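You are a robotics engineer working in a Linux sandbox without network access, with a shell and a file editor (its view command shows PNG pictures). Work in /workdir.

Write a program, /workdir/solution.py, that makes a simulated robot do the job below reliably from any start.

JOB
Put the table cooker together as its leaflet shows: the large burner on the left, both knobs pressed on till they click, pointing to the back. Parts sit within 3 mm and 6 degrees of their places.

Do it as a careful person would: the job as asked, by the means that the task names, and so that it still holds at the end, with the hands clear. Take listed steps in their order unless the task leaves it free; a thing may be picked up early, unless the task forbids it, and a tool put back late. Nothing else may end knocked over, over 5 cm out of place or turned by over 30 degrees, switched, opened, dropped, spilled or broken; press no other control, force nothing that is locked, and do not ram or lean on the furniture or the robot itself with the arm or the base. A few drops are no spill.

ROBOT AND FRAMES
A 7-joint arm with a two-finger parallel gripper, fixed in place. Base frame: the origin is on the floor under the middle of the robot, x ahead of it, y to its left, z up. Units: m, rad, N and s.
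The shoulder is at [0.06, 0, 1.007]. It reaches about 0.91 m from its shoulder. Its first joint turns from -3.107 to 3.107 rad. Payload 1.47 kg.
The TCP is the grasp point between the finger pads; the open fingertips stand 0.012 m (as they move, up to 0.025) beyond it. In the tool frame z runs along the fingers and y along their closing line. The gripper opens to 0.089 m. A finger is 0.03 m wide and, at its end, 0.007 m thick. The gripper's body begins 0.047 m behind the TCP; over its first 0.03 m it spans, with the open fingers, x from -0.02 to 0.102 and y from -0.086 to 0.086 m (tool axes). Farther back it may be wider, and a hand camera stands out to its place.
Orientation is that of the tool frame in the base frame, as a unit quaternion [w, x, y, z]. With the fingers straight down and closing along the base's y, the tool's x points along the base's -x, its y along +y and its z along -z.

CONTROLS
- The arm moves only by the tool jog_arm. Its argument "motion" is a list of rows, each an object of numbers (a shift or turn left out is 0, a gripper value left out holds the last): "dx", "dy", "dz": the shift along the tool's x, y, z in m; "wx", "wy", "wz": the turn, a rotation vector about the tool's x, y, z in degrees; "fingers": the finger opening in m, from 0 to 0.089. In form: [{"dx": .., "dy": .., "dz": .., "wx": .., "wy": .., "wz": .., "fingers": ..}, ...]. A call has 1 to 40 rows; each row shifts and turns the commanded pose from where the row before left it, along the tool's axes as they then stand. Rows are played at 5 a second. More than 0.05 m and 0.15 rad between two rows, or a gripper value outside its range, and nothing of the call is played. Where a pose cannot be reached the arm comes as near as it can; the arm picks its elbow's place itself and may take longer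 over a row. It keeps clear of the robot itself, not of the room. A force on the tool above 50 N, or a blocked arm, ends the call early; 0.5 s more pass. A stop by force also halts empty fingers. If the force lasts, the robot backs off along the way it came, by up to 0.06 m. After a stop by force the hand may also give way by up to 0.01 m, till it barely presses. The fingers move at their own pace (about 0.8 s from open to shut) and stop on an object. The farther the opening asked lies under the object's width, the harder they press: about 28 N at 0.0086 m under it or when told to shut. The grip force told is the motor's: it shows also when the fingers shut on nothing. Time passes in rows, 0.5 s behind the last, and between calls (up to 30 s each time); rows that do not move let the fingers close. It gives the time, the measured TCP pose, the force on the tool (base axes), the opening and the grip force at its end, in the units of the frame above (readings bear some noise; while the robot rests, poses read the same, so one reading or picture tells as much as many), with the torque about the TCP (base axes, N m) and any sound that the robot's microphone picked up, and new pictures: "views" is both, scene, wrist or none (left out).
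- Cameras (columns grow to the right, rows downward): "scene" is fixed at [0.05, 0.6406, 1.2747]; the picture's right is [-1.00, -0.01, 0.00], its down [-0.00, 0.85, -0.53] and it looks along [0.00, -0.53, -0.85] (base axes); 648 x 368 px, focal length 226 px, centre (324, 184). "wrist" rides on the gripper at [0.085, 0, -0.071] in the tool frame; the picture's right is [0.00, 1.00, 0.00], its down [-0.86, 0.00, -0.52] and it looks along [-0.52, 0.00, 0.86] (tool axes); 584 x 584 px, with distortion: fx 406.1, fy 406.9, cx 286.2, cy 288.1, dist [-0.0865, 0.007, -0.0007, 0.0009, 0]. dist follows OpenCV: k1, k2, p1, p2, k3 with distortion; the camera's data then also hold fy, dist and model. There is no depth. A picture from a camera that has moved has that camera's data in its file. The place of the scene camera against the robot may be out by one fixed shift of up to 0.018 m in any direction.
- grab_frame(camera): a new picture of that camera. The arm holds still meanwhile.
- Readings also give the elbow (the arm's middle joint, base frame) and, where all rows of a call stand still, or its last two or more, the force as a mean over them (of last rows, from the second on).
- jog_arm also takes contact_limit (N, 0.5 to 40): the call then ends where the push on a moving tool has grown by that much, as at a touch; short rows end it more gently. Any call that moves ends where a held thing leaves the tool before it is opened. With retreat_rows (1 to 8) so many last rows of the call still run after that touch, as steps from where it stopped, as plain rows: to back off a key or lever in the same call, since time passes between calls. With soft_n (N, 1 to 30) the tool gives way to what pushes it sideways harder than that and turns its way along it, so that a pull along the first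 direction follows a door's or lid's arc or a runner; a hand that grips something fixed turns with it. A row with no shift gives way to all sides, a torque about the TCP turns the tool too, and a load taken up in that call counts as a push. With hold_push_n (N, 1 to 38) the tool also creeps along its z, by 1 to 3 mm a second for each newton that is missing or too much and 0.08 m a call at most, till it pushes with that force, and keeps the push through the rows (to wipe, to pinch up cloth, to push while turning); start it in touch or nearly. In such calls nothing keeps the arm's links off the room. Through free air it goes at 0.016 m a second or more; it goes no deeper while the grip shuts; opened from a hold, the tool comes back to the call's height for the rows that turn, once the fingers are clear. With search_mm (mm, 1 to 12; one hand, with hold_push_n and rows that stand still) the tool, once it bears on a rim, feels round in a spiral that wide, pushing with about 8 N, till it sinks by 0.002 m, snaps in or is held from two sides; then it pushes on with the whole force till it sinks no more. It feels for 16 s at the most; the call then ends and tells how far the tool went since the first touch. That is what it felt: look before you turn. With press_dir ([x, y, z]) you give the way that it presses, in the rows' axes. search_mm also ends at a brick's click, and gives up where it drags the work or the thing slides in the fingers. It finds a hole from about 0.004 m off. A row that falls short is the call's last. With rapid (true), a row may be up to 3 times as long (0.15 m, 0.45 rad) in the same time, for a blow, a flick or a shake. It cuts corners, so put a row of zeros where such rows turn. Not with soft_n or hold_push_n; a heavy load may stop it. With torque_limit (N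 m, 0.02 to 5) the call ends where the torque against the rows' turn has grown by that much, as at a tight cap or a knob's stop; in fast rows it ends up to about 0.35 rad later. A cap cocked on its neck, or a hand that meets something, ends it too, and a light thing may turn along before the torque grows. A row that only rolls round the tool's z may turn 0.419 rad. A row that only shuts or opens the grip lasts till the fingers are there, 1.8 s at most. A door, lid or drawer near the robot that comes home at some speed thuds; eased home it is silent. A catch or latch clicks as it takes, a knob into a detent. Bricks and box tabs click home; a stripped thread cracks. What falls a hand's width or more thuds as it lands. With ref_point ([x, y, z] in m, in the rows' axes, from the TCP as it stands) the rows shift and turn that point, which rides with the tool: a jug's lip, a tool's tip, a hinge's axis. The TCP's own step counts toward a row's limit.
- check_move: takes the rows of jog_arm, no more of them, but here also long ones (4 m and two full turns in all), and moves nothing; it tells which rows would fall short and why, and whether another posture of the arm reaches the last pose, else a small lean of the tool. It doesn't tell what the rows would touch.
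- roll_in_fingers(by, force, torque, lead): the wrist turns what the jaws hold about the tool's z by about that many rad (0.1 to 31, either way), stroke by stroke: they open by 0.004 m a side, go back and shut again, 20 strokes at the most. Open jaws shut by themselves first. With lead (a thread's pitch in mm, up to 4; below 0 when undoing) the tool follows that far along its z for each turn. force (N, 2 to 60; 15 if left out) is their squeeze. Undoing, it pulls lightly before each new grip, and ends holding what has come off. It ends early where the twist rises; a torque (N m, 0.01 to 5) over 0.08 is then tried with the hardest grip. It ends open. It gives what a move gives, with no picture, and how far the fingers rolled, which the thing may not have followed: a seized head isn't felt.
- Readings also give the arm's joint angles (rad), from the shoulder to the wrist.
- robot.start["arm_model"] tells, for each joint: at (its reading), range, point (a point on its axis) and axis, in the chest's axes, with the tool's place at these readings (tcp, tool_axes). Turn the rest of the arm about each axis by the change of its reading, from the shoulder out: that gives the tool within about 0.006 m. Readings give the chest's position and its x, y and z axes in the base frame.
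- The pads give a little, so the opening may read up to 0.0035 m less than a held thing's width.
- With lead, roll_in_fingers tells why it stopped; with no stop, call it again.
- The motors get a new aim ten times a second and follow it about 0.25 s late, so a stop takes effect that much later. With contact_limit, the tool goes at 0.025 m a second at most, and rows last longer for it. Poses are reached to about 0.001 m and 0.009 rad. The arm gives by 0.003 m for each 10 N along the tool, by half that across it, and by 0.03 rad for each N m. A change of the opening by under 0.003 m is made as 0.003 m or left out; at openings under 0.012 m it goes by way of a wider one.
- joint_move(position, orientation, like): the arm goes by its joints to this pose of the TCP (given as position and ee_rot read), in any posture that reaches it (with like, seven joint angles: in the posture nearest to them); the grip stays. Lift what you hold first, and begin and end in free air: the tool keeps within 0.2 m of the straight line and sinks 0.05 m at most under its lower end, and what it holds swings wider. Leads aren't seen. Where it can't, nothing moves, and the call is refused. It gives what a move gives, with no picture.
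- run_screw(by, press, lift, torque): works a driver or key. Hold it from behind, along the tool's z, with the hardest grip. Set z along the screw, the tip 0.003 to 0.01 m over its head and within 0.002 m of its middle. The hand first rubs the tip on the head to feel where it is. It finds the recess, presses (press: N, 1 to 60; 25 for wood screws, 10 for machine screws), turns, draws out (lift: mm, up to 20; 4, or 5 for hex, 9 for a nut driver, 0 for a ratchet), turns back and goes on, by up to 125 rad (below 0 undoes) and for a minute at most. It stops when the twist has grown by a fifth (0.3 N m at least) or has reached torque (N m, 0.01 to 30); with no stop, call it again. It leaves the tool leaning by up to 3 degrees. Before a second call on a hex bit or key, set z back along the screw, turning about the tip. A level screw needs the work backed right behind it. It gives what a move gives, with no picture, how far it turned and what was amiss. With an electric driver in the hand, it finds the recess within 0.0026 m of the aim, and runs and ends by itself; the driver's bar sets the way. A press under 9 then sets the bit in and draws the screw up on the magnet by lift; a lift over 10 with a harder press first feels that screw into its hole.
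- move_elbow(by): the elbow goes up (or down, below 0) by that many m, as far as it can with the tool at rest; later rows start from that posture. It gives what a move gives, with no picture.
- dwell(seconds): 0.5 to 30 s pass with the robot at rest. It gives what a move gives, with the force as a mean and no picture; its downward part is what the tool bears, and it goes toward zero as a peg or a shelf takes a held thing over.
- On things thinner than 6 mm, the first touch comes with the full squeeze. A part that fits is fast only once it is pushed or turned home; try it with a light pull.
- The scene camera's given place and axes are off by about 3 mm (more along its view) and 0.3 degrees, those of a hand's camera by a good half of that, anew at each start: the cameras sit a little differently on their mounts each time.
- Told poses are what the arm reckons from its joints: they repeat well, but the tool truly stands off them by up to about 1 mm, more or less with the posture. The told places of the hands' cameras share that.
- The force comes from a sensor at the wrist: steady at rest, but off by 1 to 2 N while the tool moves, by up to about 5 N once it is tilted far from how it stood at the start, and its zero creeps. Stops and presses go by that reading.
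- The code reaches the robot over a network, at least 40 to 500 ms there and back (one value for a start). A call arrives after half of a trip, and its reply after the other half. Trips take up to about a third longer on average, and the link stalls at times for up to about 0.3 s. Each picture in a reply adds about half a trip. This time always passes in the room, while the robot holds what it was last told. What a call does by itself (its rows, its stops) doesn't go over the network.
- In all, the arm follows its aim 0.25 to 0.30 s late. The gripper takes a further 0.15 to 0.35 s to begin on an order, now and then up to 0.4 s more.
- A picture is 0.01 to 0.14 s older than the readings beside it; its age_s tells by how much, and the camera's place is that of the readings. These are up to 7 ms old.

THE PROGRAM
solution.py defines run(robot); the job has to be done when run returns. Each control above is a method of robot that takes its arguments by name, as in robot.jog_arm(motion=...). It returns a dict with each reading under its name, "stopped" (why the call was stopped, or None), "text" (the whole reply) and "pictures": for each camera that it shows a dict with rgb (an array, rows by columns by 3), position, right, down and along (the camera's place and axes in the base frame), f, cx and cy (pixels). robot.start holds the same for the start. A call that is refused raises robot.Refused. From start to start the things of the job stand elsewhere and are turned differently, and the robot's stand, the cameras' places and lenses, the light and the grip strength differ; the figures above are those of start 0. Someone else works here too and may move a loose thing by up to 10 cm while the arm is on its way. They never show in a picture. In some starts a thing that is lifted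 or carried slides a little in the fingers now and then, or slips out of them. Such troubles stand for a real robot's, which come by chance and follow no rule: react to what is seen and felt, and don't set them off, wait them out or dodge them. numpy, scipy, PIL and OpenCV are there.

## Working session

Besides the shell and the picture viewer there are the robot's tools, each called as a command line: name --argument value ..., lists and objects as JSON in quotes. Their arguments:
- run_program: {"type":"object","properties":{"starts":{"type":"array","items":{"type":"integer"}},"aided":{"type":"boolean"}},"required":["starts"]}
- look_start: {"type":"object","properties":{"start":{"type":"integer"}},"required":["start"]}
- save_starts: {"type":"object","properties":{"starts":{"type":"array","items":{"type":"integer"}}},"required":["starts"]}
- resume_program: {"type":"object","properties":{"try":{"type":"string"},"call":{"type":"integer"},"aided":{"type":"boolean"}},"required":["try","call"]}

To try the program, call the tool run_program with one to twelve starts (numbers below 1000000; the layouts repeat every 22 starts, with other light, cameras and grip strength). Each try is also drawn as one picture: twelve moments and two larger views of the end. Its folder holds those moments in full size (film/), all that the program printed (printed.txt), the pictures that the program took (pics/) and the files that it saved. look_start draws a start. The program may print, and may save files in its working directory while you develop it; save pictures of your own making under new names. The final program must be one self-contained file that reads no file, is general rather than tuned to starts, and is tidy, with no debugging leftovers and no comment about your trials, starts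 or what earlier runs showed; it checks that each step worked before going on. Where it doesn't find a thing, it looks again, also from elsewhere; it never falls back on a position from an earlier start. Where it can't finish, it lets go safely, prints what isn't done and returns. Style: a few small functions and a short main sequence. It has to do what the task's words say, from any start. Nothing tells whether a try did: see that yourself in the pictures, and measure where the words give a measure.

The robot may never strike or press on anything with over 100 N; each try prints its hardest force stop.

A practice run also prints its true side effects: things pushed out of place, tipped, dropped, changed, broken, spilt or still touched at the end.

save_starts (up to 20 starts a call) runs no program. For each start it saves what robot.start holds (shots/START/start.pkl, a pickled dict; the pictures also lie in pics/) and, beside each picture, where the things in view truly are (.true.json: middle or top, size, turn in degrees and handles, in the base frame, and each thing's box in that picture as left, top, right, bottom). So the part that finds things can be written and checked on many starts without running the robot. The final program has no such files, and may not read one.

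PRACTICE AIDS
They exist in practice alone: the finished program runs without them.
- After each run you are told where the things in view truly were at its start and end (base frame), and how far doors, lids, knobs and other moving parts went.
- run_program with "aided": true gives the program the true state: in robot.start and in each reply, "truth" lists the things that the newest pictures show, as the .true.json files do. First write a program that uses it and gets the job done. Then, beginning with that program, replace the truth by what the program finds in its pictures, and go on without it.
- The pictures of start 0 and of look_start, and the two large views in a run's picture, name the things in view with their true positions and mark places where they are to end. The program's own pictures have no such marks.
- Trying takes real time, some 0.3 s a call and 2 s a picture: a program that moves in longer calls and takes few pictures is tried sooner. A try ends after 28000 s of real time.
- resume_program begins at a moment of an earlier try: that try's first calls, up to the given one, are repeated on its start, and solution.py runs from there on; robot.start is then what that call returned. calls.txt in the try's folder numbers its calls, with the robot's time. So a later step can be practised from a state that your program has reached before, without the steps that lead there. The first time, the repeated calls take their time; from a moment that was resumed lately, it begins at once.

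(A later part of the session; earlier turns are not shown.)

run_program --starts '[374,375,376,377,378,379,380,381,382,383,384,385]'

```text
start 374: the program ran to its end; ended at 708 s after 376 calls; force stops 0; side effects: none; picture: runs/021_start374/film.png
truly, at the start (base frame, m): drip dish middle [0.155, 0.685, 0.758], turned 86.0 degrees; large burner base middle [0.326, 0.633, 0.773], turned 131.0 degrees; large flame ring middle [0.58, 0.128, 0.757], turned -50.0 degrees; large burner cap middle [0.523, 0.205, 0.758], turned -50.0 degrees; pan support middle [0.389, 0.781, 0.775], turned 126.0 degrees; knob bezel middle [0.356, 0.408, 0.756], turned -50.0 degrees; drip dish middle [0.706, 0.0, 0.758], turned 90.0 degrees; small burner base middle [0.685, 0.149, 0.773], turned 77.0 degrees; small flame ring middle [0.219, 0.518, 0.757], turned 61.0 degrees; small burner cap middle [0.307, 0.467, 0.758], turned -50.0 degrees; pan support middle [0.82, 0.232, 0.781], turned -36.0 degrees; knob bezel middle [0.474, 0.264, 0.756], turned -50.0 degrees; gas knob middle [0.395, 0.361, 0.765], turned -85.0 degrees; gas knob middle [0.435, 0.311, 0.765], turned -15.0 degrees; cooker parts board middle [0.512, 0.415, 0.746], turned -50.0 degrees; table cooker body middle [0.558, 0.454, 0.793], turned -50.0 degrees
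truly, at the end (base frame, m): drip dish middle [0.506, 0.536, 0.824], turned 43.0 degrees; large burner base middle [0.505, 0.536, 0.84], turned 89.0 degrees; large flame ring middle [0.505, 0.536, 0.849], turned -12.0 degrees; large burner cap middle [0.506, 0.536, 0.86], turned 1.0 degrees; pan support middle [0.506, 0.536, 0.847], turned 130.0 degrees; knob bezel middle [0.466, 0.429, 0.822], turned -101.0 degrees; drip dish middle [0.629, 0.387, 0.824], turned 135.0 degrees; small burner base middle [0.629, 0.387, 0.84], turned 99.0 degrees; small flame ring middle [0.629, 0.387, 0.849], turned 33.0 degrees; small burner cap middle [0.629, 0.387, 0.86], turned -85.0 degrees; pan support middle [0.629, 0.387, 0.847], turned -51.0 degrees; knob bezel middle [0.517, 0.368, 0.822], turned -14.0 degrees; gas knob middle [0.465, 0.429, 0.839], turned -50.0 degrees; gas knob middle [0.516, 0.368, 0.839], turned -50.0 degrees; table cooker body middle [0.558, 0.454, 0.793], turned -50.0 degrees; cooker parts board middle [0.512, 0.416, 0.746], turned -50.0 degrees

start 375: the program ran to its end; ended at 677 s after 354 calls; force stops 0; side effects: none; picture: runs/021_start375/film.png
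truly, at the start (base frame, m): drip dish middle [0.151, 0.576, 0.758], turned 64.0 degrees; large burner base middle [0.289, 0.474, 0.773], turned -51.0 degrees; large flame ring middle [0.544, 0.021, 0.757], turned -149.0 degrees; large burner cap middle [0.519, 0.1, 0.758], turned -54.0 degrees; pan support middle [0.303, 0.665, 0.781], turned 149.0 degrees; knob bezel middle [0.315, 0.352, 0.756], turned -149.0 degrees; drip dish middle [0.694, -0.13, 0.757], turned 173.0 degrees; small burner base middle [0.61, 0.071, 0.773], turned -106.0 degrees; small flame ring middle [0.193, 0.377, 0.752], turned -116.0 degrees; small burner cap middle [0.254, 0.308, 0.754], turned 101.0 degrees; pan support middle [0.821, 0.062, 0.781], turned 62.0 degrees; knob bezel middle [0.453, 0.146, 0.756], turned -51.0 degrees; gas knob middle [0.374, 0.243, 0.765], turned -86.0 degrees; gas knob middle [0.415, 0.193, 0.765], turned -16.0 degrees; table cooker body middle [0.539, 0.335, 0.793], turned -51.0 degrees; cooker parts board middle [0.492, 0.297, 0.746], turned -51.0 degrees
truly, at the end (base frame, m): drip dish middle [0.486, 0.418, 0.824], turned 32.0 degrees; large burner base middle [0.486, 0.417, 0.84], turned -75.0 degrees; large flame ring middle [0.487, 0.418, 0.849], turned -87.0 degrees; large burner cap middle [0.487, 0.417, 0.86], turned -29.0 degrees; pan support middle [0.486, 0.417, 0.847], turned 129.0 degrees; knob bezel middle [0.446, 0.311, 0.822], turned -171.0 degrees; drip dish middle [0.61, 0.267, 0.824], turned -173.0 degrees; small burner base middle [0.609, 0.267, 0.84], turned -82.0 degrees; small flame ring middle [0.609, 0.267, 0.849], turned -141.0 degrees; small burner cap middle [0.609, 0.268, 0.86], turned 133.0 degrees; pan support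 middle [0.609, 0.267, 0.847], turned 39.0 degrees; knob bezel middle [0.496, 0.249, 0.822], turned -25.0 degrees; gas knob middle [0.446, 0.311, 0.839], turned -51.0 degrees; gas knob middle [0.496, 0.249, 0.839], turned -51.0 degrees; table cooker body middle [0.539, 0.335, 0.793], turned -51.0 degrees; cooker parts board middle [0.492, 0.297, 0.746], turned -51.0 degrees

start 376: the program ran to its end; ended at 901 s after 413 calls; force stops 0; side effects: none; picture: runs/021_start376/film.png
truly, at the start (base frame, m): drip dish middle [0.178, 0.694, 0.758], turned 33.0 degrees; large burner base middle [0.281, 0.557, 0.773], turned 7.0 degrees; large flame ring middle [0.582, 0.139, 0.757], turned -161.0 degrees; large burner cap middle [0.515, 0.193, 0.758], turned -146.0 degrees; pan support middle [0.39, 0.723, 0.781], turned -40.0 degrees; knob bezel middle [0.365, 0.41, 0.756], turned -49.0 degrees; drip dish middle [0.751, 0.014, 0.757], turned 36.0 degrees; small burner base middle [0.845, 0.026, 0.76], turned 13.0 degrees; small flame ring middle [0.197, 0.519, 0.752], turned 64.0 degrees; small burner cap middle [0.337, 0.485, 0.758], turned 50.0 degrees; pan support middle [0.818, 0.274, 0.775], turned 132.0 degrees; knob bezel middle [0.486, 0.269, 0.756], turned -49.0 degrees; gas knob middle [0.357, 0.33, 0.759], turned -157.0 degrees; gas knob middle [0.446, 0.315, 0.765], turned -14.0 degrees
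truly, at the end (base frame, m): drip dish middle [0.513, 0.541, 0.824], turned 3.0 degrees; large burner base middle [0.512, 0.541, 0.84], turned -35.0 degrees; large flame ring middle [0.512, 0.542, 0.849], turned -114.0 degrees; large burner cap middle [0.511, 0.541, 0.86], turned -84.0 degrees; pan support middle [0.512, 0.542, 0.847], turned -49.0 degrees; knob bezel middle [0.474, 0.434, 0.822], turned -66.0 degrees; drip dish middle [0.639, 0.394, 0.824], turned 51.0 degrees; small burner base middle [0.638, 0.394, 0.84], turned 176.0 degrees; small flame ring middle [0.638, 0.394, 0.849], turned 39.0 degrees; small burner cap middle [0.638, 0.395, 0.86], turned 39.0 degrees; pan support middle [0.638, 0.395, 0.847], turned 130.0 degrees; knob bezel middle [0.527, 0.373, 0.822], turned 0.0 degrees; gas knob middle [0.526, 0.373, 0.839], turned -49.0 degrees; gas knob middle [0.474, 0.434, 0.839], turned -50.0 degrees; table cooker body middle [0.567, 0.46, 0.793], turned -49.0 degrees; cooker parts board middle [0.521, 0.421, 0.746], turned -49.0 degrees

start 377: the program ran to its end; ended at 732 s after 376 calls; force stops 0; side effects: none; picture: runs/021_start377/film.png
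truly, at the start (base frame, m): drip dish middle [0.047, 0.636, 0.758], turned 144.0 degrees; large burner base middle [0.2, 0.549, 0.773], turned -40.0 degrees; large flame ring middle [0.55, 0.142, 0.757], turned -40.0 degrees; large burner cap middle [0.48, 0.207, 0.758], turned -40.0 degrees; pan support middle [0.239, 0.759, 0.781], turned 71.0 degrees; knob bezel middle [0.28, 0.377, 0.756], turned -40.0 degrees; drip dish middle [0.69, 0.115, 0.758], turned 50.0 degrees; small burner base middle [0.605, 0.207, 0.773], turned -40.0 degrees; small flame ring middle [0.132, 0.434, 0.753], turned -152.0 degrees; small burner cap middle [0.185, 0.395, 0.756], turned -121.0 degrees; pan support middle [0.83, 0.262, 0.775], turned 111.0 degrees; knob bezel middle [0.422, 0.257, 0.756], turned -40.0 degrees; gas knob middle [0.326, 0.338, 0.765], turned -75.0 degrees; gas knob middle [0.375, 0.296, 0.765], turned -5.0 degrees; table cooker body middle [0.471, 0.459, 0.793], turned -40.0 degrees; cooker parts board middle [0.431, 0.413, 0.746], turned -40.0 degrees
truly, at the end (base frame, m): drip dish middle [0.404, 0.531, 0.824], turned 114.0 degrees; large burner base middle [0.404, 0.53, 0.84], turned -68.0 degrees; large flame ring middle [0.404, 0.53, 0.849], turned 46.0 degrees; large burner cap middle [0.404, 0.531, 0.86], turned 4.0 degrees; pan support middle [0.405, 0.531, 0.847], turned 50.0 degrees; knob bezel middle [0.383, 0.418, 0.822], turned -87.0 degrees; drip dish middle [0.552, 0.405, 0.824], turned 80.0 degrees; small burner base middle [0.552, 0.405, 0.84], turned -27.0 degrees; small flame ring middle [0.552, 0.405, 0.849], turned -160.0 degrees; small burner cap middle [0.552, 0.405, 0.86], turned -143.0 degrees; pan support middle [0.552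, 0.405, 0.847], turned 140.0 degrees; knob bezel middle [0.445, 0.366, 0.822], turned 5.0 degrees; gas knob middle [0.384, 0.418, 0.839], turned -40.0 degrees; gas knob middle [0.445, 0.366, 0.839], turned -40.0 degrees; table cooker body middle [0.471, 0.459, 0.793], turned -40.0 degrees; cooker parts board middle [0.432, 0.413, 0.746], turned -40.0 degrees

start 378: the program ran to its end; ended at 692 s after 358 calls; force stops 0; side effects: none; picture: runs/021_start378/film.png
truly, at the start (base frame, m): drip dish middle [0.206, 0.656, 0.758], turned -119.0 degrees; large burner base middle [0.281, 0.565, 0.773], turned -43.0 degrees; large flame ring middle [0.611, 0.142, 0.757], turned -43.0 degrees; large burner cap middle [0.545, 0.21, 0.758], turned -43.0 degrees; pan support middle [0.283, 0.794, 0.775], turned -138.0 degrees; knob bezel middle [0.319, 0.445, 0.756], turned -134.0 degrees; drip dish middle [0.737, 0.106, 0.758], turned -44.0 degrees; small burner base middle [0.671, 0.237, 0.773], turned 164.0 degrees; small flame ring middle [0.222, 0.523, 0.757], turned -65.0 degrees; small burner cap middle [0.261, 0.403, 0.754], turned -54.0 degrees; pan support middle [0.88, 0.237, 0.781], turned -142.0 degrees; knob bezel middle [0.488, 0.263, 0.756], turned -43.0 degrees; gas knob middle [0.397, 0.348, 0.765], turned -78.0 degrees; gas knob middle [0.444, 0.304, 0.765], turned -8.0 degrees; table cooker body middle [0.546, 0.462, 0.793], turned -43.0 degrees; cooker parts board middle [0.505, 0.417, 0.746], turned -43.0 degrees
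truly, at the end (base frame, m): drip dish middle [0.483, 0.537, 0.824], turned -149.0 degrees; large burner base middle [0.484, 0.536, 0.84], turned -65.0 degrees; large flame ring middle [0.484, 0.537, 0.849], turned -5.0 degrees; large burner cap middle [0.483, 0.537, 0.86], turned 2.0 degrees; pan support middle [0.484, 0.537, 0.847], turned -133.0 degrees; knob bezel middle [0.458, 0.424, 0.822], turned -145.0 degrees; drip dish middle [0.625, 0.404, 0.824], turned -28.0 degrees; small burner base middle [0.625, 0.404, 0.84], turned 164.0 degrees; small flame ring middle [0.626, 0.404, 0.849], turned -101.0 degrees; small burner cap middle [0.625, 0.404, 0.86], turned -86.0 degrees; pan support middle [0.626, 0.404, 0.847], turned -133.0 degrees; knob bezel middle [0.516, 0.371, 0.822], turned -15.0 degrees; gas knob middle [0.458, 0.425, 0.839], turned -43.0 degrees; gas knob middle [0.516, 0.37, 0.839], turned -43.0 degrees; table cooker body middle [0.547, 0.462, 0.793], turned -43.0 degrees; cooker parts board middle [0.505, 0.417, 0.746], turned -43.0 degrees

start 379: the program ran to its end; ended at 659 s after 355 calls; force stops 0; side effects: none; picture: runs/021_start379/film.png
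truly, at the start (base frame, m): drip dish middle [0.396, 0.464, 0.758], turned -120.0 degrees; large burner base middle [0.6, 0.322, 0.773], turned 118.0 degrees; large flame ring middle [0.477, -0.217, 0.757], turned -85.0 degrees; large burner cap middle [0.474, -0.122, 0.758], turned -85.0 degrees; pan support middle [0.61, 0.496, 0.775], turned -159.0 degrees; knob bezel middle [0.451, 0.14, 0.756], turned -85.0 degrees; drip dish middle [0.539, -0.36, 0.758], turned 6.0 degrees; small burner base middle [0.562, -0.264, 0.773], turned 77.0 degrees; small flame ring middle [0.401, 0.31, 0.757], turned -147.0 degrees; small burner cap middle [0.45, 0.235, 0.758], turned 61.0 degrees; pan support middle [0.685, -0.249, 0.781], turned 100.0 degrees; knob bezel middle [0.467, -0.045, 0.756], turned -85.0 degrees; gas knob middle [0.457, 0.08, 0.765], turned -120.0 degrees; gas knob middle [0.462, 0.016, 0.765], turned -50.0 degrees; table cooker body middle [0.644, 0.064, 0.793], turned -85.0 degrees; cooker parts board middle [0.584, 0.058, 0.746], turned -85.0 degrees
truly, at the end (base frame, m): drip dish middle [0.648, 0.162, 0.824], turned -164.0 degrees; large burner base middle [0.648, 0.162, 0.84], turned 105.0 degrees; large flame ring middle [0.648, 0.162, 0.849], turned -28.0 degrees; large burner cap middle [0.648, 0.161, 0.86], turned -28.0 degrees; pan support middle [0.648, 0.161, 0.847], turned -175.0 degrees; knob bezel middle [0.554, 0.096, 0.822], turned -124.0 degrees; drip dish middle [0.665, -0.033, 0.824], turned 36.0 degrees; small burner base middle [0.664, -0.032, 0.84], turned 98.0 degrees; small flame ring middle [0.663, -0.032, 0.849], turned 156.0 degrees; small burner cap middle [0.664, -0.032, 0.86], turned 25.0 degrees; pan support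 middle [0.664, -0.032, 0.847], turned 95.0 degrees; knob bezel middle [0.561, 0.016, 0.822], turned -50.0 degrees; gas knob middle [0.554, 0.096, 0.839], turned -86.0 degrees; gas knob middle [0.561, 0.016, 0.839], turned -85.0 degrees; table cooker body middle [0.644, 0.064, 0.793], turned -85.0 degrees; cooker parts board middle [0.584, 0.058, 0.746], turned -85.0 degrees

start 380: the program ran to its end; ended at 722 s after 379 calls; force stops 0; side effects: none; picture: runs/021_start380/film.png
truly, at the start (base frame, m): drip dish middle [0.429, 0.49, 0.758], turned -72.0 degrees; large burner base middle [0.496, 0.346, 0.773], turned -85.0 degrees; large flame ring middle [0.453, -0.189, 0.757], turned -85.0 degrees; large burner cap middle [0.451, -0.094, 0.758], turned -85.0 degrees; pan support middle [0.598, 0.485, 0.781], turned 86.0 degrees; knob bezel middle [0.43, 0.169, 0.756], turned -85.0 degrees; drip dish middle [0.482, -0.364, 0.758], turned 41.0 degrees; small burner base middle [0.53, -0.19, 0.773], turned -26.0 degrees; small flame ring middle [0.413, 0.37, 0.757], turned 145.0 degrees; small burner cap middle [0.445, 0.263, 0.758], turned 46.0 degrees; pan support middle [0.718, -0.32, 0.775], turned -93.0 degrees; knob bezel middle [0.445, -0.017, 0.756], turned -85.0 degrees; gas knob middle [0.435, 0.108, 0.765], turned -120.0 degrees; gas knob middle [0.44, 0.044, 0.765], turned -50.0 degrees
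truly, at the end (base frame, m): drip dish middle [0.627, 0.189, 0.824], turned -102.0 degrees; large burner base middle [0.626, 0.189, 0.84], turned -104.0 degrees; large flame ring middle [0.626, 0.188, 0.849], turned -33.0 degrees; large burner cap middle [0.626, 0.188, 0.86], turned -37.0 degrees; pan support middle [0.626, 0.188, 0.847], turned 94.0 degrees; knob bezel middle [0.533, 0.124, 0.822], turned -117.0 degrees; drip dish middle [0.642, -0.006, 0.824], turned 85.0 degrees; small burner base middle [0.642, -0.005, 0.84], turned 6.0 degrees; small flame ring middle [0.641, -0.006, 0.849], turned 98.0 degrees; small burner cap middle [0.642, -0.006, 0.86], turned 16.0 degrees; pan support middle [0.641, -0.005, 0.847], turned -86.0 degrees; knob bezel middle [0.539, 0.044, 0.822], turned -44.0 degrees; gas knob middle [0.532, 0.124, 0.839], turned -86.0 degrees; gas knob middle [0.538, 0.044, 0.839], turned -85.0 degrees; table cooker body middle [0.622, 0.091, 0.793], turned -85.0 degrees; cooker parts board middle [0.562, 0.086, 0.746], turned -85.0 degrees
The small burner base slipped out of the fingers; looking for it.

start 381: the program ran to its end; ended at 743 s after 361 calls; force stops 0; side effects: none; picture: runs/021_start381/film.png
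truly, at the start (base frame, m): drip dish middle [-0.003, 0.624, 0.758], turned -41.0 degrees; large burner base middle [0.181, 0.566, 0.773], turned -38.0 degrees; large flame ring middle [0.548, 0.131, 0.757], turned -1.0 degrees; large burner cap middle [0.473, 0.234, 0.758], turned -38.0 degrees; pan support middle [0.245, 0.717, 0.781], turned 16.0 degrees; knob bezel middle [0.266, 0.397, 0.756], turned -38.0 degrees; drip dish middle [0.703, 0.084, 0.758], turned -129.0 degrees; small burner base middle [0.65, 0.195, 0.773], turned 107.0 degrees; small flame ring middle [0.081, 0.571, 0.757], turned 153.0 degrees; small burner cap middle [0.17, 0.437, 0.758], turned 5.0 degrees; pan support middle [0.802, 0.269, 0.781], turned 57.0 degrees; knob bezel middle [0.571, 0.247, 0.756], turned -165.0 degrees; gas knob middle [0.314, 0.359, 0.765], turned -73.0 degrees; gas knob middle [0.364, 0.319, 0.765], turned -3.0 degrees
truly, at the end (base frame, m): drip dish middle [0.385, 0.555, 0.824], turned -73.0 degrees; large burner base middle [0.385, 0.554, 0.84], turned -56.0 degrees; large flame ring middle [0.385, 0.555, 0.849], turned 43.0 degrees; large burner cap middle [0.385, 0.555, 0.86], turned -5.0 degrees; pan support middle [0.385, 0.555, 0.847], turned 52.0 degrees; knob bezel middle [0.369, 0.441, 0.822], turned -78.0 degrees; drip dish middle [0.538, 0.434, 0.824], turned -99.0 degrees; small burner base middle [0.538, 0.434, 0.84], turned 123.0 degrees; small flame ring middle [0.538, 0.434, 0.849], turned 103.0 degrees; small burner cap middle [0.538, 0.434, 0.86], turned -38.0 degrees; pan support middle [0.537, 0.434, 0.847], turned 52.0 degrees; knob bezel middle [0.431, 0.392, 0.822], turned -98.0 degrees; gas knob middle [0.369, 0.441, 0.839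], turned -38.0 degrees; gas knob middle [0.431, 0.391, 0.839], turned -38.0 degrees; table cooker body middle [0.454, 0.485, 0.793], turned -38.0 degrees; cooker parts board middle [0.417, 0.437, 0.746], turned -38.0 degrees

start 382: the program ran to its end; ended at 672 s after 353 calls; force stops 0; side effects: none; picture: runs/021_start382/film.png
truly, at the start (base frame, m): drip dish middle [0.421, 0.464, 0.758], turned -174.0 degrees; large burner base middle [0.528, 0.344, 0.773], turned -87.0 degrees; large flame ring middle [0.516, -0.286, 0.757], turned -33.0 degrees; large burner cap middle [0.43, -0.164, 0.756], turned 33.0 degrees; pan support middle [0.699, 0.482, 0.775], turned 145.0 degrees; knob bezel middle [0.458, 0.168, 0.756], turned -87.0 degrees; drip dish middle [0.524, -0.411, 0.753], turned -88.0 degrees; small burner base middle [0.612, -0.194, 0.773], turned -96.0 degrees; small flame ring middle [0.521, 0.414, 0.757], turned 26.0 degrees; small burner cap middle [0.397, 0.266, 0.753], turned 129.0 degrees; pan support middle [0.703, -0.327, 0.781], turned -10.0 degrees; knob bezel middle [0.469, -0.018, 0.756], turned -87.0 degrees; gas knob middle [0.462, 0.107, 0.765], turned -122.0 degrees; gas knob middle [0.466, 0.043, 0.765], turned -52.0 degrees; table cooker body middle [0.649, 0.086, 0.793], turned -87.0 degrees; cooker parts board middle [0.589, 0.082, 0.746], turned -87.0 degrees
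truly, at the end (base frame, m): drip dish middle [0.655, 0.184, 0.824], turned 140.0 degrees; large burner base middle [0.655, 0.183, 0.84], turned -106.0 degrees; large flame ring middle [0.655, 0.184, 0.849], turned 11.0 degrees; large burner cap middle [0.655, 0.183, 0.86], turned 62.0 degrees; pan support middle [0.655, 0.183, 0.847], turned -177.0 degrees; knob bezel middle [0.56, 0.121, 0.822], turned -116.0 degrees; drip dish middle [0.667, -0.009, 0.824], turned -58.0 degrees; small burner base middle [0.667, -0.01, 0.84], turned -52.0 degrees; small flame ring middle [0.667, -0.01, 0.849], turned -19.0 degrees; small burner cap middle [0.666, -0.011, 0.86], turned 114.0 degrees; pan support middle [0.667, -0.009, 0.847], turned 4.0 degrees; knob bezel middle [0.565, 0.041, 0.822], turned -47.0 degrees; gas knob middle [0.56, 0.121, 0.839], turned -87.0 degrees; gas knob middle [0.564, 0.041, 0.839], turned -87.0 degrees; table cooker body middle [0.649, 0.086, 0.793], turned -87.0 degrees; cooker parts board middle [0.589, 0.082, 0.746], turned -87.0 degrees

start 383: the program ran to its end; ended at 828 s after 361 calls; force stops 0; side effects: none; picture: runs/021_start383/film.png
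truly, at the start (base frame, m): drip dish middle [0.041, 0.614, 0.758], turned 171.0 degrees; large burner base middle [0.215, 0.578, 0.773], turned -51.0 degrees; large flame ring middle [0.469, 0.11, 0.757], turned 135.0 degrees; large burner cap middle [0.429, 0.191, 0.758], turned -51.0 degrees; pan support middle [0.287, 0.714, 0.781], turned 74.0 degrees; knob bezel middle [0.262, 0.394, 0.756], turned -51.0 degrees; drip dish middle [0.544, 0.002, 0.758], turned -142.0 degrees; small burner base middle [0.589, 0.157, 0.773], turned -49.0 degrees; small flame ring middle [0.146, 0.491, 0.757], turned -37.0 degrees; small burner cap middle [0.214, 0.454, 0.758], turned -51.0 degrees; pan support middle [0.738, 0.172, 0.781], turned -144.0 degrees; knob bezel middle [0.38, 0.25, 0.756], turned -51.0 degrees; gas knob middle [0.301, 0.347, 0.765], turned -86.0 degrees; gas knob middle [0.341, 0.297, 0.765], turned -16.0 degrees
truly, at the end (base frame, m): drip dish middle [0.413, 0.522, 0.824], turned 141.0 degrees; large burner base middle [0.412, 0.523, 0.84], turned -67.0 degrees; large flame ring middle [0.412, 0.523, 0.849], turned -165.0 degrees; large burner cap middle [0.413, 0.523, 0.86], turned 0.0 degrees; pan support middle [0.412, 0.523, 0.847], turned 129.0 degrees; knob bezel middle [0.372, 0.416, 0.822], turned -78.0 degrees; drip dish middle [0.535, 0.373, 0.824], turned -111.0 degrees; small burner base middle [0.535, 0.372, 0.84], turned -19.0 degrees; small flame ring middle [0.536, 0.372, 0.849], turned -97.0 degrees; small burner cap middle [0.535, 0.372, 0.86], turned -92.0 degrees; pan support middle [0.535, 0.372, 0.847], turned -141.0 degrees; knob bezel middle [0.423, 0.354, 0.822], turned -10.0 degrees; gas knob middle [0.372, 0.415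, 0.839], turned -51.0 degrees; gas knob middle [0.422, 0.353, 0.839], turned -51.0 degrees; table cooker body middle [0.465, 0.44, 0.793], turned -51.0 degrees; cooker parts board middle [0.418, 0.401, 0.746], turned -51.0 degrees

start 384: the program ran to its end; ended at 1027 s after 418 calls; force stops 0; side effects: none; picture: runs/021_start384/film.png
truly, at the start (base frame, m): drip dish middle [0.175, 0.694, 0.757], turned 27.0 degrees; large burner base middle [0.331, 0.573, 0.773], turned -49.0 degrees; large flame ring middle [0.593, 0.092, 0.757], turned 4.0 degrees; large burner cap middle [0.575, 0.201, 0.758], turned 101.0 degrees; pan support middle [0.369, 0.786, 0.775], turned 161.0 degrees; knob bezel middle [0.385, 0.391, 0.756], turned -49.0 degrees; drip dish middle [0.738, -0.025, 0.758], turned -142.0 degrees; small burner base middle [0.7, 0.165, 0.773], turned 171.0 degrees; small flame ring middle [0.282, 0.523, 0.757], turned -115.0 degrees; small burner cap middle [0.334, 0.449, 0.758], turned -49.0 degrees; pan support middle [0.858, 0.237, 0.781], turned 17.0 degrees; knob bezel middle [0.508, 0.252, 0.756], turned -49.0 degrees; gas knob middle [0.425, 0.345, 0.765], turned -84.0 degrees; gas knob middle [0.467, 0.297, 0.765], turned -14.0 degrees
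truly, at the end (base frame, m): drip dish middle [0.53, 0.525, 0.824], turned 12.0 degrees; large burner base middle [0.53, 0.524, 0.84], turned -74.0 degrees; large flame ring middle [0.53, 0.525, 0.849], turned 41.0 degrees; large burner cap middle [0.53, 0.525, 0.86], turned 120.0 degrees; pan support middle [0.658, 0.38, 0.847], turned 132.0 degrees; knob bezel middle [0.494, 0.416, 0.822], turned -89.0 degrees; drip dish middle [0.659, 0.379, 0.824], turned -126.0 degrees; small burner base middle [0.658, 0.379, 0.84], turned -172.0 degrees; small flame ring middle [0.658, 0.38, 0.849], turned -152.0 degrees; small burner cap middle [0.658, 0.379, 0.86], turned -70.0 degrees; pan support middle [0.53, 0.525, 0.847], turned 132.0 degrees; knob bezel middle [0.547, 0.356, 0.822], turned 0.0 degrees; gas knob middle [0.493, 0.416, 0.839], turned -49.0 degrees; gas knob middle [0.546, 0.356, 0.839], turned -48.0 degrees; table cooker body middle [0.586, 0.444, 0.793], turned -49.0 degrees; cooker parts board middle [0.54, 0.404, 0.746], turned -49.0 degrees
The pan support slipped out of the fingers; looking for it.

start 385: the program ran to its end; ended at 856 s after 425 calls; force stops 0; side effects: none; picture: runs/021_start385/film.png
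truly, at the start (base frame, m): drip dish middle [0.233, 0.536, 0.758], turned -162.0 degrees; large burner base middle [0.343, 0.478, 0.773], turned -125.0 degrees; large flame ring middle [0.585, -0.022, 0.757], turned 53.0 degrees; large burner cap middle [0.555, 0.06, 0.758], turned -159.0 degrees; pan support middle [0.357, 0.677, 0.775], turned 115.0 degrees; knob bezel middle [0.345, 0.262, 0.752], turned 134.0 degrees; drip dish middle [0.693, -0.148, 0.758], turned -8.0 degrees; small burner base middle [0.852, -0.116, 0.76], turned 108.0 degrees; small flame ring middle [0.292, 0.407, 0.757], turned -52.0 degrees; small burner cap middle [0.31, 0.342, 0.758], turned -120.0 degrees; pan support middle [0.806, 0.054, 0.781], turned -139.0 degrees; knob bezel middle [0.518, 0.13, 0.756], turned -52.0 degrees; gas knob middle [0.397, 0.192, 0.759], turned 137.0 degrees; gas knob middle [0.48, 0.178, 0.765], turned -17.0 degrees
truly, at the end (base frame, m): drip dish middle [0.554, 0.402, 0.824], turned 153.0 degrees; large burner base middle [0.555, 0.402, 0.84], turned -142.0 degrees; large flame ring middle [0.555, 0.402, 0.849], turned 119.0 degrees; large burner cap middle [0.554, 0.402, 0.86], turned -114.0 degrees; pan support middle [0.554, 0.401, 0.847], turned 128.0 degrees; knob bezel middle [0.563, 0.233, 0.822], turned 151.0 degrees; drip dish middle [0.676, 0.25, 0.824], turned 37.0 degrees; small burner base middle [0.675, 0.25, 0.84], turned 100.0 degrees; small flame ring middle [0.676, 0.25, 0.849], turned -95.0 degrees; small burner cap middle [0.675, 0.25, 0.86], turned -148.0 degrees; pan support middle [0.675, 0.249, 0.847], turned -142.0 degrees; knob bezel middle [0.513, 0.295, 0.822], turned -3.0 degrees; gas knob middle [0.562, 0.233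, 0.839], turned -52.0 degrees; gas knob middle [0.512, 0.295, 0.839], turned -52.0 degrees; table cooker body middle [0.606, 0.318, 0.793], turned -52.0 degrees; cooker parts board middle [0.558, 0.281, 0.746], turned -52.0 degrees
```

run_program --starts '[386,387,388,389,390,391,392,393,394,395]'

```text
start 386: the program ran to its end; ended at 737 s after 372 calls; force stops 0; side effects: none; picture: runs/022_start386/film.png
truly, at the start (base frame, m): drip dish middle [0.087, 0.684, 0.758], turned 78.0 degrees; large burner base middle [0.232, 0.589, 0.773], turned -46.0 degrees; large flame ring middle [0.584, 0.199, 0.757], turned -137.0 degrees; large burner cap middle [0.465, 0.207, 0.758], turned 127.0 degrees; pan support middle [0.252, 0.748, 0.781], turned 49.0 degrees; knob bezel middle [0.295, 0.41, 0.756], turned -46.0 degrees; drip dish middle [0.711, 0.023, 0.754], turned -95.0 degrees; small burner base middle [0.628, 0.134, 0.773], turned 145.0 degrees; small flame ring middle [0.166, 0.551, 0.757], turned -75.0 degrees; small burner cap middle [0.187, 0.442, 0.753], turned -20.0 degrees; pan support middle [0.751, 0.281, 0.781], turned -19.0 degrees; knob bezel middle [0.425, 0.277, 0.756], turned -46.0 degrees; gas knob middle [0.338, 0.367, 0.765], turned -81.0 degrees; gas knob middle [0.382, 0.321, 0.765], turned -11.0 degrees; cooker parts board middle [0.449, 0.431, 0.746], turned -46.0 degrees
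truly, at the end (base frame, m): drip dish middle [0.434, 0.551, 0.824], turned 51.0 degrees; large burner base middle [0.433, 0.551, 0.84], turned -2.0 degrees; large flame ring middle [0.433, 0.551, 0.849], turned -93.0 degrees; large burner cap middle [0.433, 0.551, 0.86], turned 124.0 degrees; pan support middle [0.434, 0.55, 0.847], turned 44.0 degrees; knob bezel middle [0.403, 0.441, 0.822], turned -80.0 degrees; drip dish middle [0.569, 0.411, 0.824], turned -65.0 degrees; small burner base middle [0.569, 0.412, 0.84], turned 175.0 degrees; small flame ring middle [0.569, 0.412, 0.849], turned -115.0 degrees; small burner cap middle [0.569, 0.412, 0.86], turned -25.0 degrees; pan support middle [0.569, 0.412, 0.847], turned -46.0 degrees; knob bezel middle [0.459, 0.384, 0.822], turned -9.0 degrees; gas knob middle [0.402, 0.441, 0.839], turned -45.0 degrees; gas knob middle [0.458, 0.383, 0.839], turned -46.0 degrees; table cooker body middle [0.493, 0.473, 0.793], turned -46.0 degrees; cooker parts board middle [0.449, 0.431, 0.746], turned -46.0 degrees
The large burner base slipped out of the fingers; looking for it.

start 387: the program ran to its end; ended at 680 s after 371 calls; force stops 0; side effects: none; picture: runs/022_start387/film.png
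truly, at the start (base frame, m): drip dish middle [0.143, 0.54, 0.758], turned 178.0 degrees; large burner base middle [0.316, 0.461, 0.773], turned -51.0 degrees; large flame ring middle [0.598, -0.008, 0.757], turned -107.0 degrees; large burner cap middle [0.55, 0.077, 0.758], turned 134.0 degrees; pan support middle [0.403, 0.596, 0.781], turned 160.0 degrees; knob bezel middle [0.361, 0.277, 0.756], turned -51.0 degrees; drip dish middle [0.71, -0.115, 0.758], turned -130.0 degrees; small burner base middle [0.648, 0.048, 0.773], turned -51.0 degrees; small flame ring middle [0.229, 0.415, 0.757], turned -147.0 degrees; small burner cap middle [0.29, 0.344, 0.758], turned 116.0 degrees; pan support middle [0.831, -0.007, 0.775], turned 44.0 degrees; knob bezel middle [0.478, 0.132, 0.756], turned -51.0 degrees; gas knob middle [0.399, 0.23, 0.765], turned -86.0 degrees; gas knob middle [0.44, 0.18, 0.765], turned -16.0 degrees
truly, at the end (base frame, m): drip dish middle [0.513, 0.404, 0.824], turned 148.0 degrees; large burner base middle [0.512, 0.404, 0.84], turned -129.0 degrees; large flame ring middle [0.513, 0.404, 0.849], turned -65.0 degrees; large burner cap middle [0.512, 0.403, 0.86], turned 149.0 degrees; pan support middle [0.513, 0.405, 0.847], turned -141.0 degrees; knob bezel middle [0.471, 0.297, 0.822], turned -99.0 degrees; drip dish middle [0.635, 0.253, 0.824], turned -100.0 degrees; small burner base middle [0.635, 0.252, 0.84], turned -39.0 degrees; small flame ring middle [0.636, 0.252, 0.849], turned 167.0 degrees; small burner cap middle [0.635, 0.253, 0.86], turned 89.0 degrees; pan support middle [0.634, 0.252, 0.847], turned 38.0 degrees; knob bezel middle [0.521, 0.235, 0.822], turned -22.0 degrees; gas knob middle [0.471, 0.297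, 0.839], turned -51.0 degrees; gas knob middle [0.521, 0.235, 0.839], turned -52.0 degrees; table cooker body middle [0.564, 0.321, 0.793], turned -51.0 degrees; cooker parts board middle [0.517, 0.283, 0.746], turned -51.0 degrees
The large burner base slipped out of the fingers; looking for it.

start 388: the program ran to its end; ended at 779 s after 370 calls; force stops 0; side effects: none; picture: runs/022_start388/film.png
truly, at the start (base frame, m): drip dish middle [0.448, 0.536, 0.758], turned 104.0 degrees; large burner base middle [0.562, 0.391, 0.773], turned -60.0 degrees; large flame ring middle [0.53, -0.152, 0.757], turned -28.0 degrees; large burner cap middle [0.524, -0.072, 0.758], turned -85.0 degrees; pan support middle [0.711, 0.443, 0.781], turned 112.0 degrees; knob bezel middle [0.465, 0.246, 0.756], turned -155.0 degrees; drip dish middle [0.563, -0.361, 0.756], turned 55.0 degrees; small burner base middle [0.573, -0.237, 0.773], turned 34.0 degrees; small flame ring middle [0.461, 0.433, 0.757], turned -121.0 degrees; small burner cap middle [0.526, 0.277, 0.758], turned -82.0 degrees; pan support middle [0.777, -0.21, 0.781], turned 18.0 degrees; knob bezel middle [0.517, 0.004, 0.756], turned -85.0 degrees; gas knob middle [0.505, 0.129, 0.765], turned -120.0 degrees; gas knob middle [0.511, 0.065, 0.765], turned -50.0 degrees
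truly, at the end (base frame, m): drip dish middle [0.697, 0.212, 0.824], turned 52.0 degrees; large burner base middle [0.696, 0.212, 0.84], turned -82.0 degrees; large flame ring middle [0.696, 0.212, 0.849], turned 56.0 degrees; large burner cap middle [0.696, 0.211, 0.86], turned -28.0 degrees; pan support middle [0.696, 0.212, 0.847], turned 95.0 degrees; knob bezel middle [0.61, 0.066, 0.822], turned -174.0 degrees; drip dish middle [0.714, 0.019, 0.824], turned 85.0 degrees; small burner base middle [0.714, 0.019, 0.84], turned 67.0 degrees; small flame ring middle [0.715, 0.019, 0.849], turned -160.0 degrees; small burner cap middle [0.715, 0.019, 0.86], turned -95.0 degrees; pan support middle [0.714, 0.018, 0.847], turned 5.0 degrees; knob bezel middle [0.602, 0.146, 0.822], turned -37.0 degrees; gas knob middle [0.602, 0.146, 0.839], turned -85.0 degrees; gas knob middle [0.61, 0.066, 0.839], turned -85.0 degrees; table cooker body middle [0.693, 0.114, 0.793], turned -85.0 degrees; cooker parts board middle [0.633, 0.108, 0.746], turned -85.0 degrees

start 389: the program ran to its end; ended at 692 s after 376 calls; force stops 0; side effects: none; picture: runs/022_start389/film.png
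truly, at the start (base frame, m): drip dish middle [0.138, 0.681, 0.758], turned 28.0 degrees; large burner base middle [0.3, 0.593, 0.773], turned -45.0 degrees; large flame ring middle [0.618, 0.16, 0.757], turned -45.0 degrees; large burner cap middle [0.554, 0.231, 0.758], turned -45.0 degrees; pan support middle [0.286, 0.793, 0.775], turned -132.0 degrees; knob bezel middle [0.367, 0.415, 0.756], turned -45.0 degrees; drip dish middle [0.712, 0.078, 0.758], turned 138.0 degrees; small burner base middle [0.693, 0.228, 0.773], turned 49.0 degrees; small flame ring middle [0.215, 0.532, 0.757], turned 121.0 degrees; small burner cap middle [0.278, 0.438, 0.756], turned 153.0 degrees; pan support middle [0.804, 0.292, 0.781], turned -145.0 degrees; knob bezel middle [0.499, 0.285, 0.756], turned -45.0 degrees; gas knob middle [0.41, 0.372, 0.765], turned -80.0 degrees; gas knob middle [0.456, 0.327, 0.765], turned -10.0 degrees
truly, at the end (base frame, m): drip dish middle [0.503, 0.559, 0.824], turned -1.0 degrees; large burner base middle [0.502, 0.558, 0.84], turned -73.0 degrees; large flame ring middle [0.502, 0.559, 0.849], turned -11.0 degrees; large burner cap middle [0.502, 0.559, 0.86], turned -1.0 degrees; pan support middle [0.502, 0.559, 0.847], turned -135.0 degrees; knob bezel middle [0.473, 0.448, 0.822], turned -86.0 degrees; drip dish middle [0.641, 0.423, 0.824], turned -177.0 degrees; small burner base middle [0.641, 0.422, 0.84], turned 64.0 degrees; small flame ring middle [0.64, 0.422, 0.849], turned 79.0 degrees; small burner cap middle [0.641, 0.423, 0.86], turned 160.0 degrees; pan support middle [0.641, 0.422, 0.847], turned -134.0 degrees; knob bezel middle [0.53, 0.393, 0.822], turned -30.0 degrees; gas knob middle [0.473, 0.448,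 0.839], turned -44.0 degrees; gas knob middle [0.53, 0.392, 0.839], turned -44.0 degrees; table cooker body middle [0.563, 0.482, 0.793], turned -45.0 degrees; cooker parts board middle [0.521, 0.439, 0.746], turned -45.0 degrees

start 390: the program ran to its end; ended at 689 s after 361 calls; force stops 0; side effects: none; picture: runs/022_start390/film.png
truly, at the start (base frame, m): drip dish middle [0.118, 0.502, 0.758], turned -141.0 degrees; large burner base middle [0.255, 0.455, 0.773], turned 23.0 degrees; large flame ring middle [0.587, 0.017, 0.757], turned -47.0 degrees; large burner cap middle [0.492, 0.056, 0.756], turned -29.0 degrees; pan support middle [0.327, 0.639, 0.781], turned -127.0 degrees; knob bezel middle [0.348, 0.283, 0.756], turned -47.0 degrees; drip dish middle [0.742, -0.14, 0.753], turned 104.0 degrees; small burner base middle [0.672, 0.072, 0.773], turned 38.0 degrees; small flame ring middle [0.182, 0.394, 0.755], turned -23.0 degrees; small burner cap middle [0.29, 0.318, 0.758], turned -125.0 degrees; pan support middle [0.859, 0.019, 0.775], turned -120.0 degrees; knob bezel middle [0.474, 0.146, 0.756], turned -47.0 degrees; gas knob middle [0.389, 0.238, 0.765], turned -82.0 degrees; gas knob middle [0.432, 0.191, 0.765], turned -12.0 degrees; table cooker body middle [0.547, 0.341, 0.793], turned -47.0 degrees; cooker parts board middle [0.503, 0.3, 0.746], turned -47.0 degrees
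truly, at the end (base frame, m): drip dish middle [0.491, 0.42, 0.824], turned 174.0 degrees; large burner base middle [0.491, 0.42, 0.84], turned 5.0 degrees; large flame ring middle [0.491, 0.421, 0.849], turned 1.0 degrees; large burner cap middle [0.491, 0.42, 0.86], turned 2.0 degrees; pan support middle [0.491, 0.42, 0.847], turned -137.0 degrees; knob bezel middle [0.457, 0.311, 0.822], turned -90.0 degrees; drip dish middle [0.622, 0.278, 0.824], turned 104.0 degrees; small burner base middle [0.621, 0.277, 0.84], turned 53.0 degrees; small flame ring middle [0.621, 0.277, 0.849], turned -46.0 degrees; small burner cap middle [0.622, 0.277, 0.86], turned -121.0 degrees; pan support middle [0.622, 0.278, 0.847], turned -138.0 degrees; knob bezel middle [0.511, 0.252, 0.822], turned -18.0 degrees; gas knob middle [0.456, 0.311, 0.839], turned -48.0 degrees; gas knob middle [0.51, 0.252, 0.839], turned -47.0 degrees; table cooker body middle [0.547, 0.341, 0.793], turned -47.0 degrees; cooker parts board middle [0.503, 0.3, 0.746], turned -47.0 degrees

start 391: the program ran to its end; ended at 865 s after 358 calls; force stops 0; side effects: none; picture: runs/022_start391/film.png
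truly, at the start (base frame, m): drip dish middle [0.031, 0.608, 0.758], turned 178.0 degrees; large burner base middle [0.212, 0.574, 0.773], turned -156.0 degrees; large flame ring middle [0.584, 0.112, 0.757], turned -73.0 degrees; large burner cap middle [0.454, 0.204, 0.758], turned 178.0 degrees; pan support middle [0.252, 0.773, 0.781], turned -154.0 degrees; knob bezel middle [0.256, 0.403, 0.756], turned -47.0 degrees; drip dish middle [0.64, 0.014, 0.758], turned -143.0 degrees; small burner base middle [0.567, 0.231, 0.773], turned -55.0 degrees; small flame ring middle [0.152, 0.663, 0.757], turned -179.0 degrees; small burner cap middle [0.166, 0.487, 0.758], turned 163.0 degrees; pan support middle [0.752, 0.229, 0.781], turned -43.0 degrees; knob bezel middle [0.383, 0.267, 0.756], turned -47.0 degrees; gas knob middle [0.241, 0.334, 0.759], turned -130.0 degrees; gas knob middle [0.342, 0.311, 0.765], turned -12.0 degrees; table cooker body middle [0.455, 0.462, 0.793], turned -47.0 degrees; cooker parts board middle [0.411, 0.42, 0.746], turned -47.0 degrees
truly, at the end (base frame, m): drip dish middle [0.398, 0.541, 0.824], turned 148.0 degrees; large burner base middle [0.397, 0.541, 0.84], turned -166.0 degrees; large flame ring middle [0.397, 0.541, 0.849], turned -26.0 degrees; large burner cap middle [0.397, 0.541, 0.86], turned -149.0 degrees; pan support middle [0.397, 0.542, 0.847], turned -137.0 degrees; knob bezel middle [0.364, 0.431, 0.822], turned -50.0 degrees; drip dish middle [0.53, 0.399, 0.824], turned -99.0 degrees; small burner base middle [0.53, 0.4, 0.84], turned -3.0 degrees; small flame ring middle [0.53, 0.399, 0.849], turned 146.0 degrees; small burner cap middle [0.53, 0.399, 0.86], turned 129.0 degrees; pan support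 middle [0.53, 0.4, 0.847], turned -47.0 degrees; knob bezel middle [0.419, 0.374, 0.822], turned -1.0 degrees; gas knob middle [0.419, 0.373, 0.839], turned -46.0 degrees; gas knob middle [0.364, 0.431, 0.839], turned -47.0 degrees; table cooker body middle [0.455, 0.462, 0.793], turned -47.0 degrees; cooker parts board middle [0.411, 0.421, 0.746], turned -47.0 degrees

start 392: the program ran to its end; ended at 773 s after 371 calls; force stops 0; side effects: none; picture: runs/022_start392/film.png
truly, at the start (base frame, m): drip dish middle [0.146, 0.598, 0.758], turned 78.0 degrees; large burner base middle [0.29, 0.551, 0.773], turned 64.0 degrees; large flame ring middle [0.628, 0.117, 0.757], turned -16.0 degrees; large burner cap middle [0.562, 0.204, 0.758], turned -46.0 degrees; pan support middle [0.321, 0.8, 0.775], turned 33.0 degrees; knob bezel middle [0.38, 0.394, 0.756], turned -46.0 degrees; drip dish middle [0.73, 0.063, 0.758], turned -46.0 degrees; small burner base middle [0.829, 0.03, 0.761], turned 116.0 degrees; small flame ring middle [0.221, 0.687, 0.757], turned 38.0 degrees; small burner cap middle [0.329, 0.428, 0.758], turned -32.0 degrees; pan support middle [0.874, 0.192, 0.781], turned 130.0 degrees; knob bezel middle [0.509, 0.259, 0.756], turned -46.0 degrees; gas knob middle [0.422, 0.35, 0.765], turned -81.0 degrees; gas knob middle [0.467, 0.304, 0.765], turned -11.0 degrees
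truly, at the end (base frame, m): drip dish middle [0.521, 0.533, 0.824], turned 32.0 degrees; large burner base middle [0.52, 0.533, 0.84], turned 38.0 degrees; large flame ring middle [0.52, 0.533, 0.849], turned 16.0 degrees; large burner cap middle [0.521, 0.533, 0.86], turned -5.0 degrees; pan support middle [0.52, 0.534, 0.847], turned 44.0 degrees; knob bezel middle [0.489, 0.424, 0.822], turned -88.0 degrees; drip dish middle [0.655, 0.393, 0.824], turned -24.0 degrees; small burner base middle [0.654, 0.393, 0.84], turned 144.0 degrees; small flame ring middle [0.655, 0.393, 0.849], turned -8.0 degrees; small burner cap middle [0.654, 0.393, 0.86], turned -35.0 degrees; pan support middle [0.655, 0.393, 0.847], turned 133.0 degrees; knob bezel middle [0.543, 0.365, 0.822], turned -9.0 degrees; gas knob middle [0.488, 0.423, 0.839], turned -47.0 degrees; gas knob middle [0.543, 0.366, 0.839], turned -46.0 degrees; table cooker body middle [0.579, 0.455, 0.793], turned -46.0 degrees; cooker parts board middle [0.535, 0.413, 0.746], turned -46.0 degrees
The drip dish slipped out of the fingers; looking for it.

start 393: the program ran to its end; ended at 728 s after 369 calls; force stops 0; side effects: none; picture: runs/022_start393/film.png
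truly, at the start (base frame, m): drip dish middle [0.198, 0.67, 0.758], turned 31.0 degrees; large burner base middle [0.299, 0.498, 0.773], turned 49.0 degrees; large flame ring middle [0.603, 0.024, 0.757], turned 22.0 degrees; large burner cap middle [0.519, 0.126, 0.758], turned -13.0 degrees; pan support middle [0.391, 0.723, 0.781], turned 63.0 degrees; knob bezel middle [0.37, 0.355, 0.756], turned -50.0 degrees; drip dish middle [0.695, -0.061, 0.758], turned -151.0 degrees; small burner base middle [0.724, 0.179, 0.773], turned 48.0 degrees; small flame ring middle [0.216, 0.477, 0.757], turned -167.0 degrees; small burner cap middle [0.32, 0.414, 0.758], turned -50.0 degrees; pan support middle [0.854, 0.087, 0.781], turned -15.0 degrees; knob bezel middle [0.49, 0.212, 0.756], turned -50.0 degrees; gas knob middle [0.409, 0.308, 0.765], turned -85.0 degrees; gas knob middle [0.45, 0.259, 0.765], turned -15.0 degrees; table cooker body middle [0.572, 0.403, 0.793], turned -50.0 degrees; cooker parts board middle [0.525, 0.364, 0.746], turned -50.0 degrees
truly, at the end (base frame, m): drip dish middle [0.518, 0.486, 0.824], turned -13.0 degrees; large burner base middle [0.519, 0.485, 0.84], turned 29.0 degrees; large flame ring middle [0.518, 0.485, 0.849], turned 57.0 degrees; large burner cap middle [0.519, 0.484, 0.86], turned 11.0 degrees; pan support middle [0.518, 0.484, 0.847], turned 40.0 degrees; knob bezel middle [0.48, 0.378, 0.822], turned -85.0 degrees; drip dish middle [0.642, 0.337, 0.824], turned -106.0 degrees; small burner base middle [0.643, 0.336, 0.84], turned 72.0 degrees; small flame ring middle [0.643, 0.336, 0.849], turned 150.0 degrees; small burner cap middle [0.643, 0.336, 0.86], turned -101.0 degrees; pan support middle [0.643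, 0.336, 0.847], turned -50.0 degrees; knob bezel middle [0.531, 0.316, 0.822], turned -2.0 degrees; gas knob middle [0.479, 0.377, 0.839], turned -50.0 degrees; gas knob middle [0.531, 0.316, 0.839], turned -50.0 degrees; table cooker body middle [0.572, 0.403, 0.793], turned -50.0 degrees; cooker parts board middle [0.526, 0.364, 0.746], turned -50.0 degrees
The small burner cap slipped out of the fingers; looking for it.

start 394: the program ran to its end; ended at 647 s after 351 calls; force stops 0; side effects: none; picture: runs/022_start394/film.png
truly, at the start (base frame, m): drip dish middle [0.213, 0.554, 0.758], turned 3.0 degrees; large burner base middle [0.392, 0.488, 0.773], turned -51.0 degrees; large flame ring middle [0.668, 0.003, 0.757], turned -42.0 degrees; large burner cap middle [0.623, 0.085, 0.758], turned 127.0 degrees; pan support middle [0.333, 0.668, 0.775], turned -51.0 degrees; knob bezel middle [0.438, 0.304, 0.756], turned -51.0 degrees; drip dish middle [0.766, -0.151, 0.755], turned -70.0 degrees; small burner base middle [0.726, 0.076, 0.773], turned -51.0 degrees; small flame ring middle [0.3, 0.391, 0.753], turned 108.0 degrees; small burner cap middle [0.506, 0.535, 0.758], turned 115.0 degrees; pan support middle [0.891, 0.177, 0.775], turned 136.0 degrees; knob bezel middle [0.555, 0.159, 0.756], turned -51.0 degrees; gas knob middle [0.477, 0.256, 0.765], turned -86.0 degrees; gas knob middle [0.517, 0.207, 0.765], turned -16.0 degrees; cooker parts board middle [0.594, 0.31, 0.746], turned -51.0 degrees; table cooker body middle [0.641, 0.348, 0.793], turned -51.0 degrees
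truly, at the end (base frame, m): drip dish middle [0.59, 0.431, 0.824], turned -42.0 degrees; large burner base middle [0.589, 0.431, 0.84], turned -65.0 degrees; large flame ring middle [0.589, 0.431, 0.849], turned 0.0 degrees; large burner cap middle [0.589, 0.431, 0.86], turned 153.0 degrees; pan support middle [0.589, 0.431, 0.847], turned -51.0 degrees; knob bezel middle [0.548, 0.325, 0.822], turned -89.0 degrees; drip dish middle [0.711, 0.281, 0.824], turned -56.0 degrees; small burner base middle [0.711, 0.281, 0.84], turned -29.0 degrees; small flame ring middle [0.711, 0.281, 0.849], turned 61.0 degrees; small burner cap middle [0.71, 0.28, 0.86], turned 164.0 degrees; pan support middle [0.712, 0.281, 0.847], turned 129.0 degrees; knob bezel middle [0.599, 0.263, 0.822], turned -26.0 degrees; gas knob middle [0.548, 0.324, 0.839], turned -51.0 degrees; gas knob middle [0.598, 0.262, 0.839], turned -51.0 degrees; table cooker body middle [0.641, 0.348, 0.793], turned -51.0 degrees; cooker parts board middle [0.594, 0.31, 0.746], turned -51.0 degrees

start 395: the program ran to its end; ended at 705 s after 362 calls; force stops 0; side effects: none; picture: runs/022_start395/film.png
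truly, at the start (base frame, m): drip dish middle [0.044, 0.555, 0.758], turned 82.0 degrees; large burner base middle [0.231, 0.535, 0.773], turned -41.0 degrees; large flame ring middle [0.636, 0.23, 0.757], turned 165.0 degrees; large burner cap middle [0.484, 0.145, 0.755], turned 178.0 degrees; pan support middle [0.295, 0.699, 0.781], turned 103.0 degrees; knob bezel middle [0.31, 0.363, 0.756], turned -41.0 degrees; drip dish middle [0.712, 0.051, 0.758], turned 115.0 degrees; small burner base middle [0.757, 0.312, 0.773], turned -34.0 degrees; small flame ring middle [0.176, 0.471, 0.757], turned -41.0 degrees; small burner cap middle [0.23, 0.434, 0.758], turned -76.0 degrees; pan support middle [0.86, 0.209, 0.775], turned 20.0 degrees; knob bezel middle [0.451, 0.242, 0.756], turned -41.0 degrees; gas knob middle [0.356, 0.323, 0.765], turned -76.0 degrees; gas knob middle [0.405, 0.281, 0.765], turned -6.0 degrees; table cooker body middle [0.501, 0.443, 0.793], turned -41.0 degrees; cooker parts board middle [0.462, 0.397, 0.746], turned -41.0 degrees
truly, at the end (base frame, m): drip dish middle [0.435, 0.516, 0.824], turned 51.0 degrees; large burner base middle [0.435, 0.515, 0.84], turned -57.0 degrees; large flame ring middle [0.436, 0.515, 0.849], turned -135.0 degrees; large burner cap middle [0.435, 0.515, 0.86], turned -154.0 degrees; pan support middle [0.436, 0.515, 0.847], turned 139.0 degrees; knob bezel middle [0.415, 0.403, 0.822], turned -77.0 degrees; drip dish middle [0.583, 0.39, 0.824], turned 145.0 degrees; small burner base middle [0.583, 0.389, 0.84], turned -30.0 degrees; small flame ring middle [0.583, 0.388, 0.849], turned -113.0 degrees; small burner cap middle [0.583, 0.39, 0.86], turned -110.0 degrees; pan support middle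 [0.584, 0.39, 0.847], turned 49.0 degrees; knob bezel middle [0.475, 0.35, 0.822], turned -17.0 degrees; gas knob middle [0.414, 0.403, 0.839], turned -40.0 degrees; gas knob middle [0.475, 0.351, 0.839], turned -40.0 degrees; table cooker body middle [0.501, 0.443, 0.793], turned -41.0 degrees; cooker parts board middle [0.462, 0.397, 0.746], turned -41.0 degrees
```

```bash
cd /workdir && cp solution.py old/final_021.py; ls runs/021_start384; cat runs/021_start384/printed.txt; grep -c . runs/021_start384/calls.txt; tail -25 runs/021_start384/calls.txt | cut -c1-220
```

```text
calls.txt
film
film.png
pics
printed.txt
solution.py
The pan support slipped out of the fingers; looking for it.
418
394 988.0 s jog_arm
395 990.0 s jog_arm
396 991.3 s jog_arm
397 993.3 s jog_arm
398 994.7 s jog_arm
399 996.4 s jog_arm
400 998.6 s jog_arm
401 1000.0 s jog_arm
402 1001.1 s jog_arm
403 1002.1 s jog_arm
404 1003.9 s jog_arm
405 1005.1 s jog_arm
406 1008.0 s jog_arm
407 1009.8 s jog_arm
408 1011.0 s jog_arm
409 1012.7 s jog_arm
410 1013.9 s jog_arm
411 1015.6 s jog_arm
412 1016.8 s jog_arm
413 1018.6 s jog_arm
414 1019.8 s jog_arm
415 1021.7 s jog_arm
416 1023.3 s jog_arm
417 1024.3 s jog_arm
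418 1026.6 s jog_arm
```

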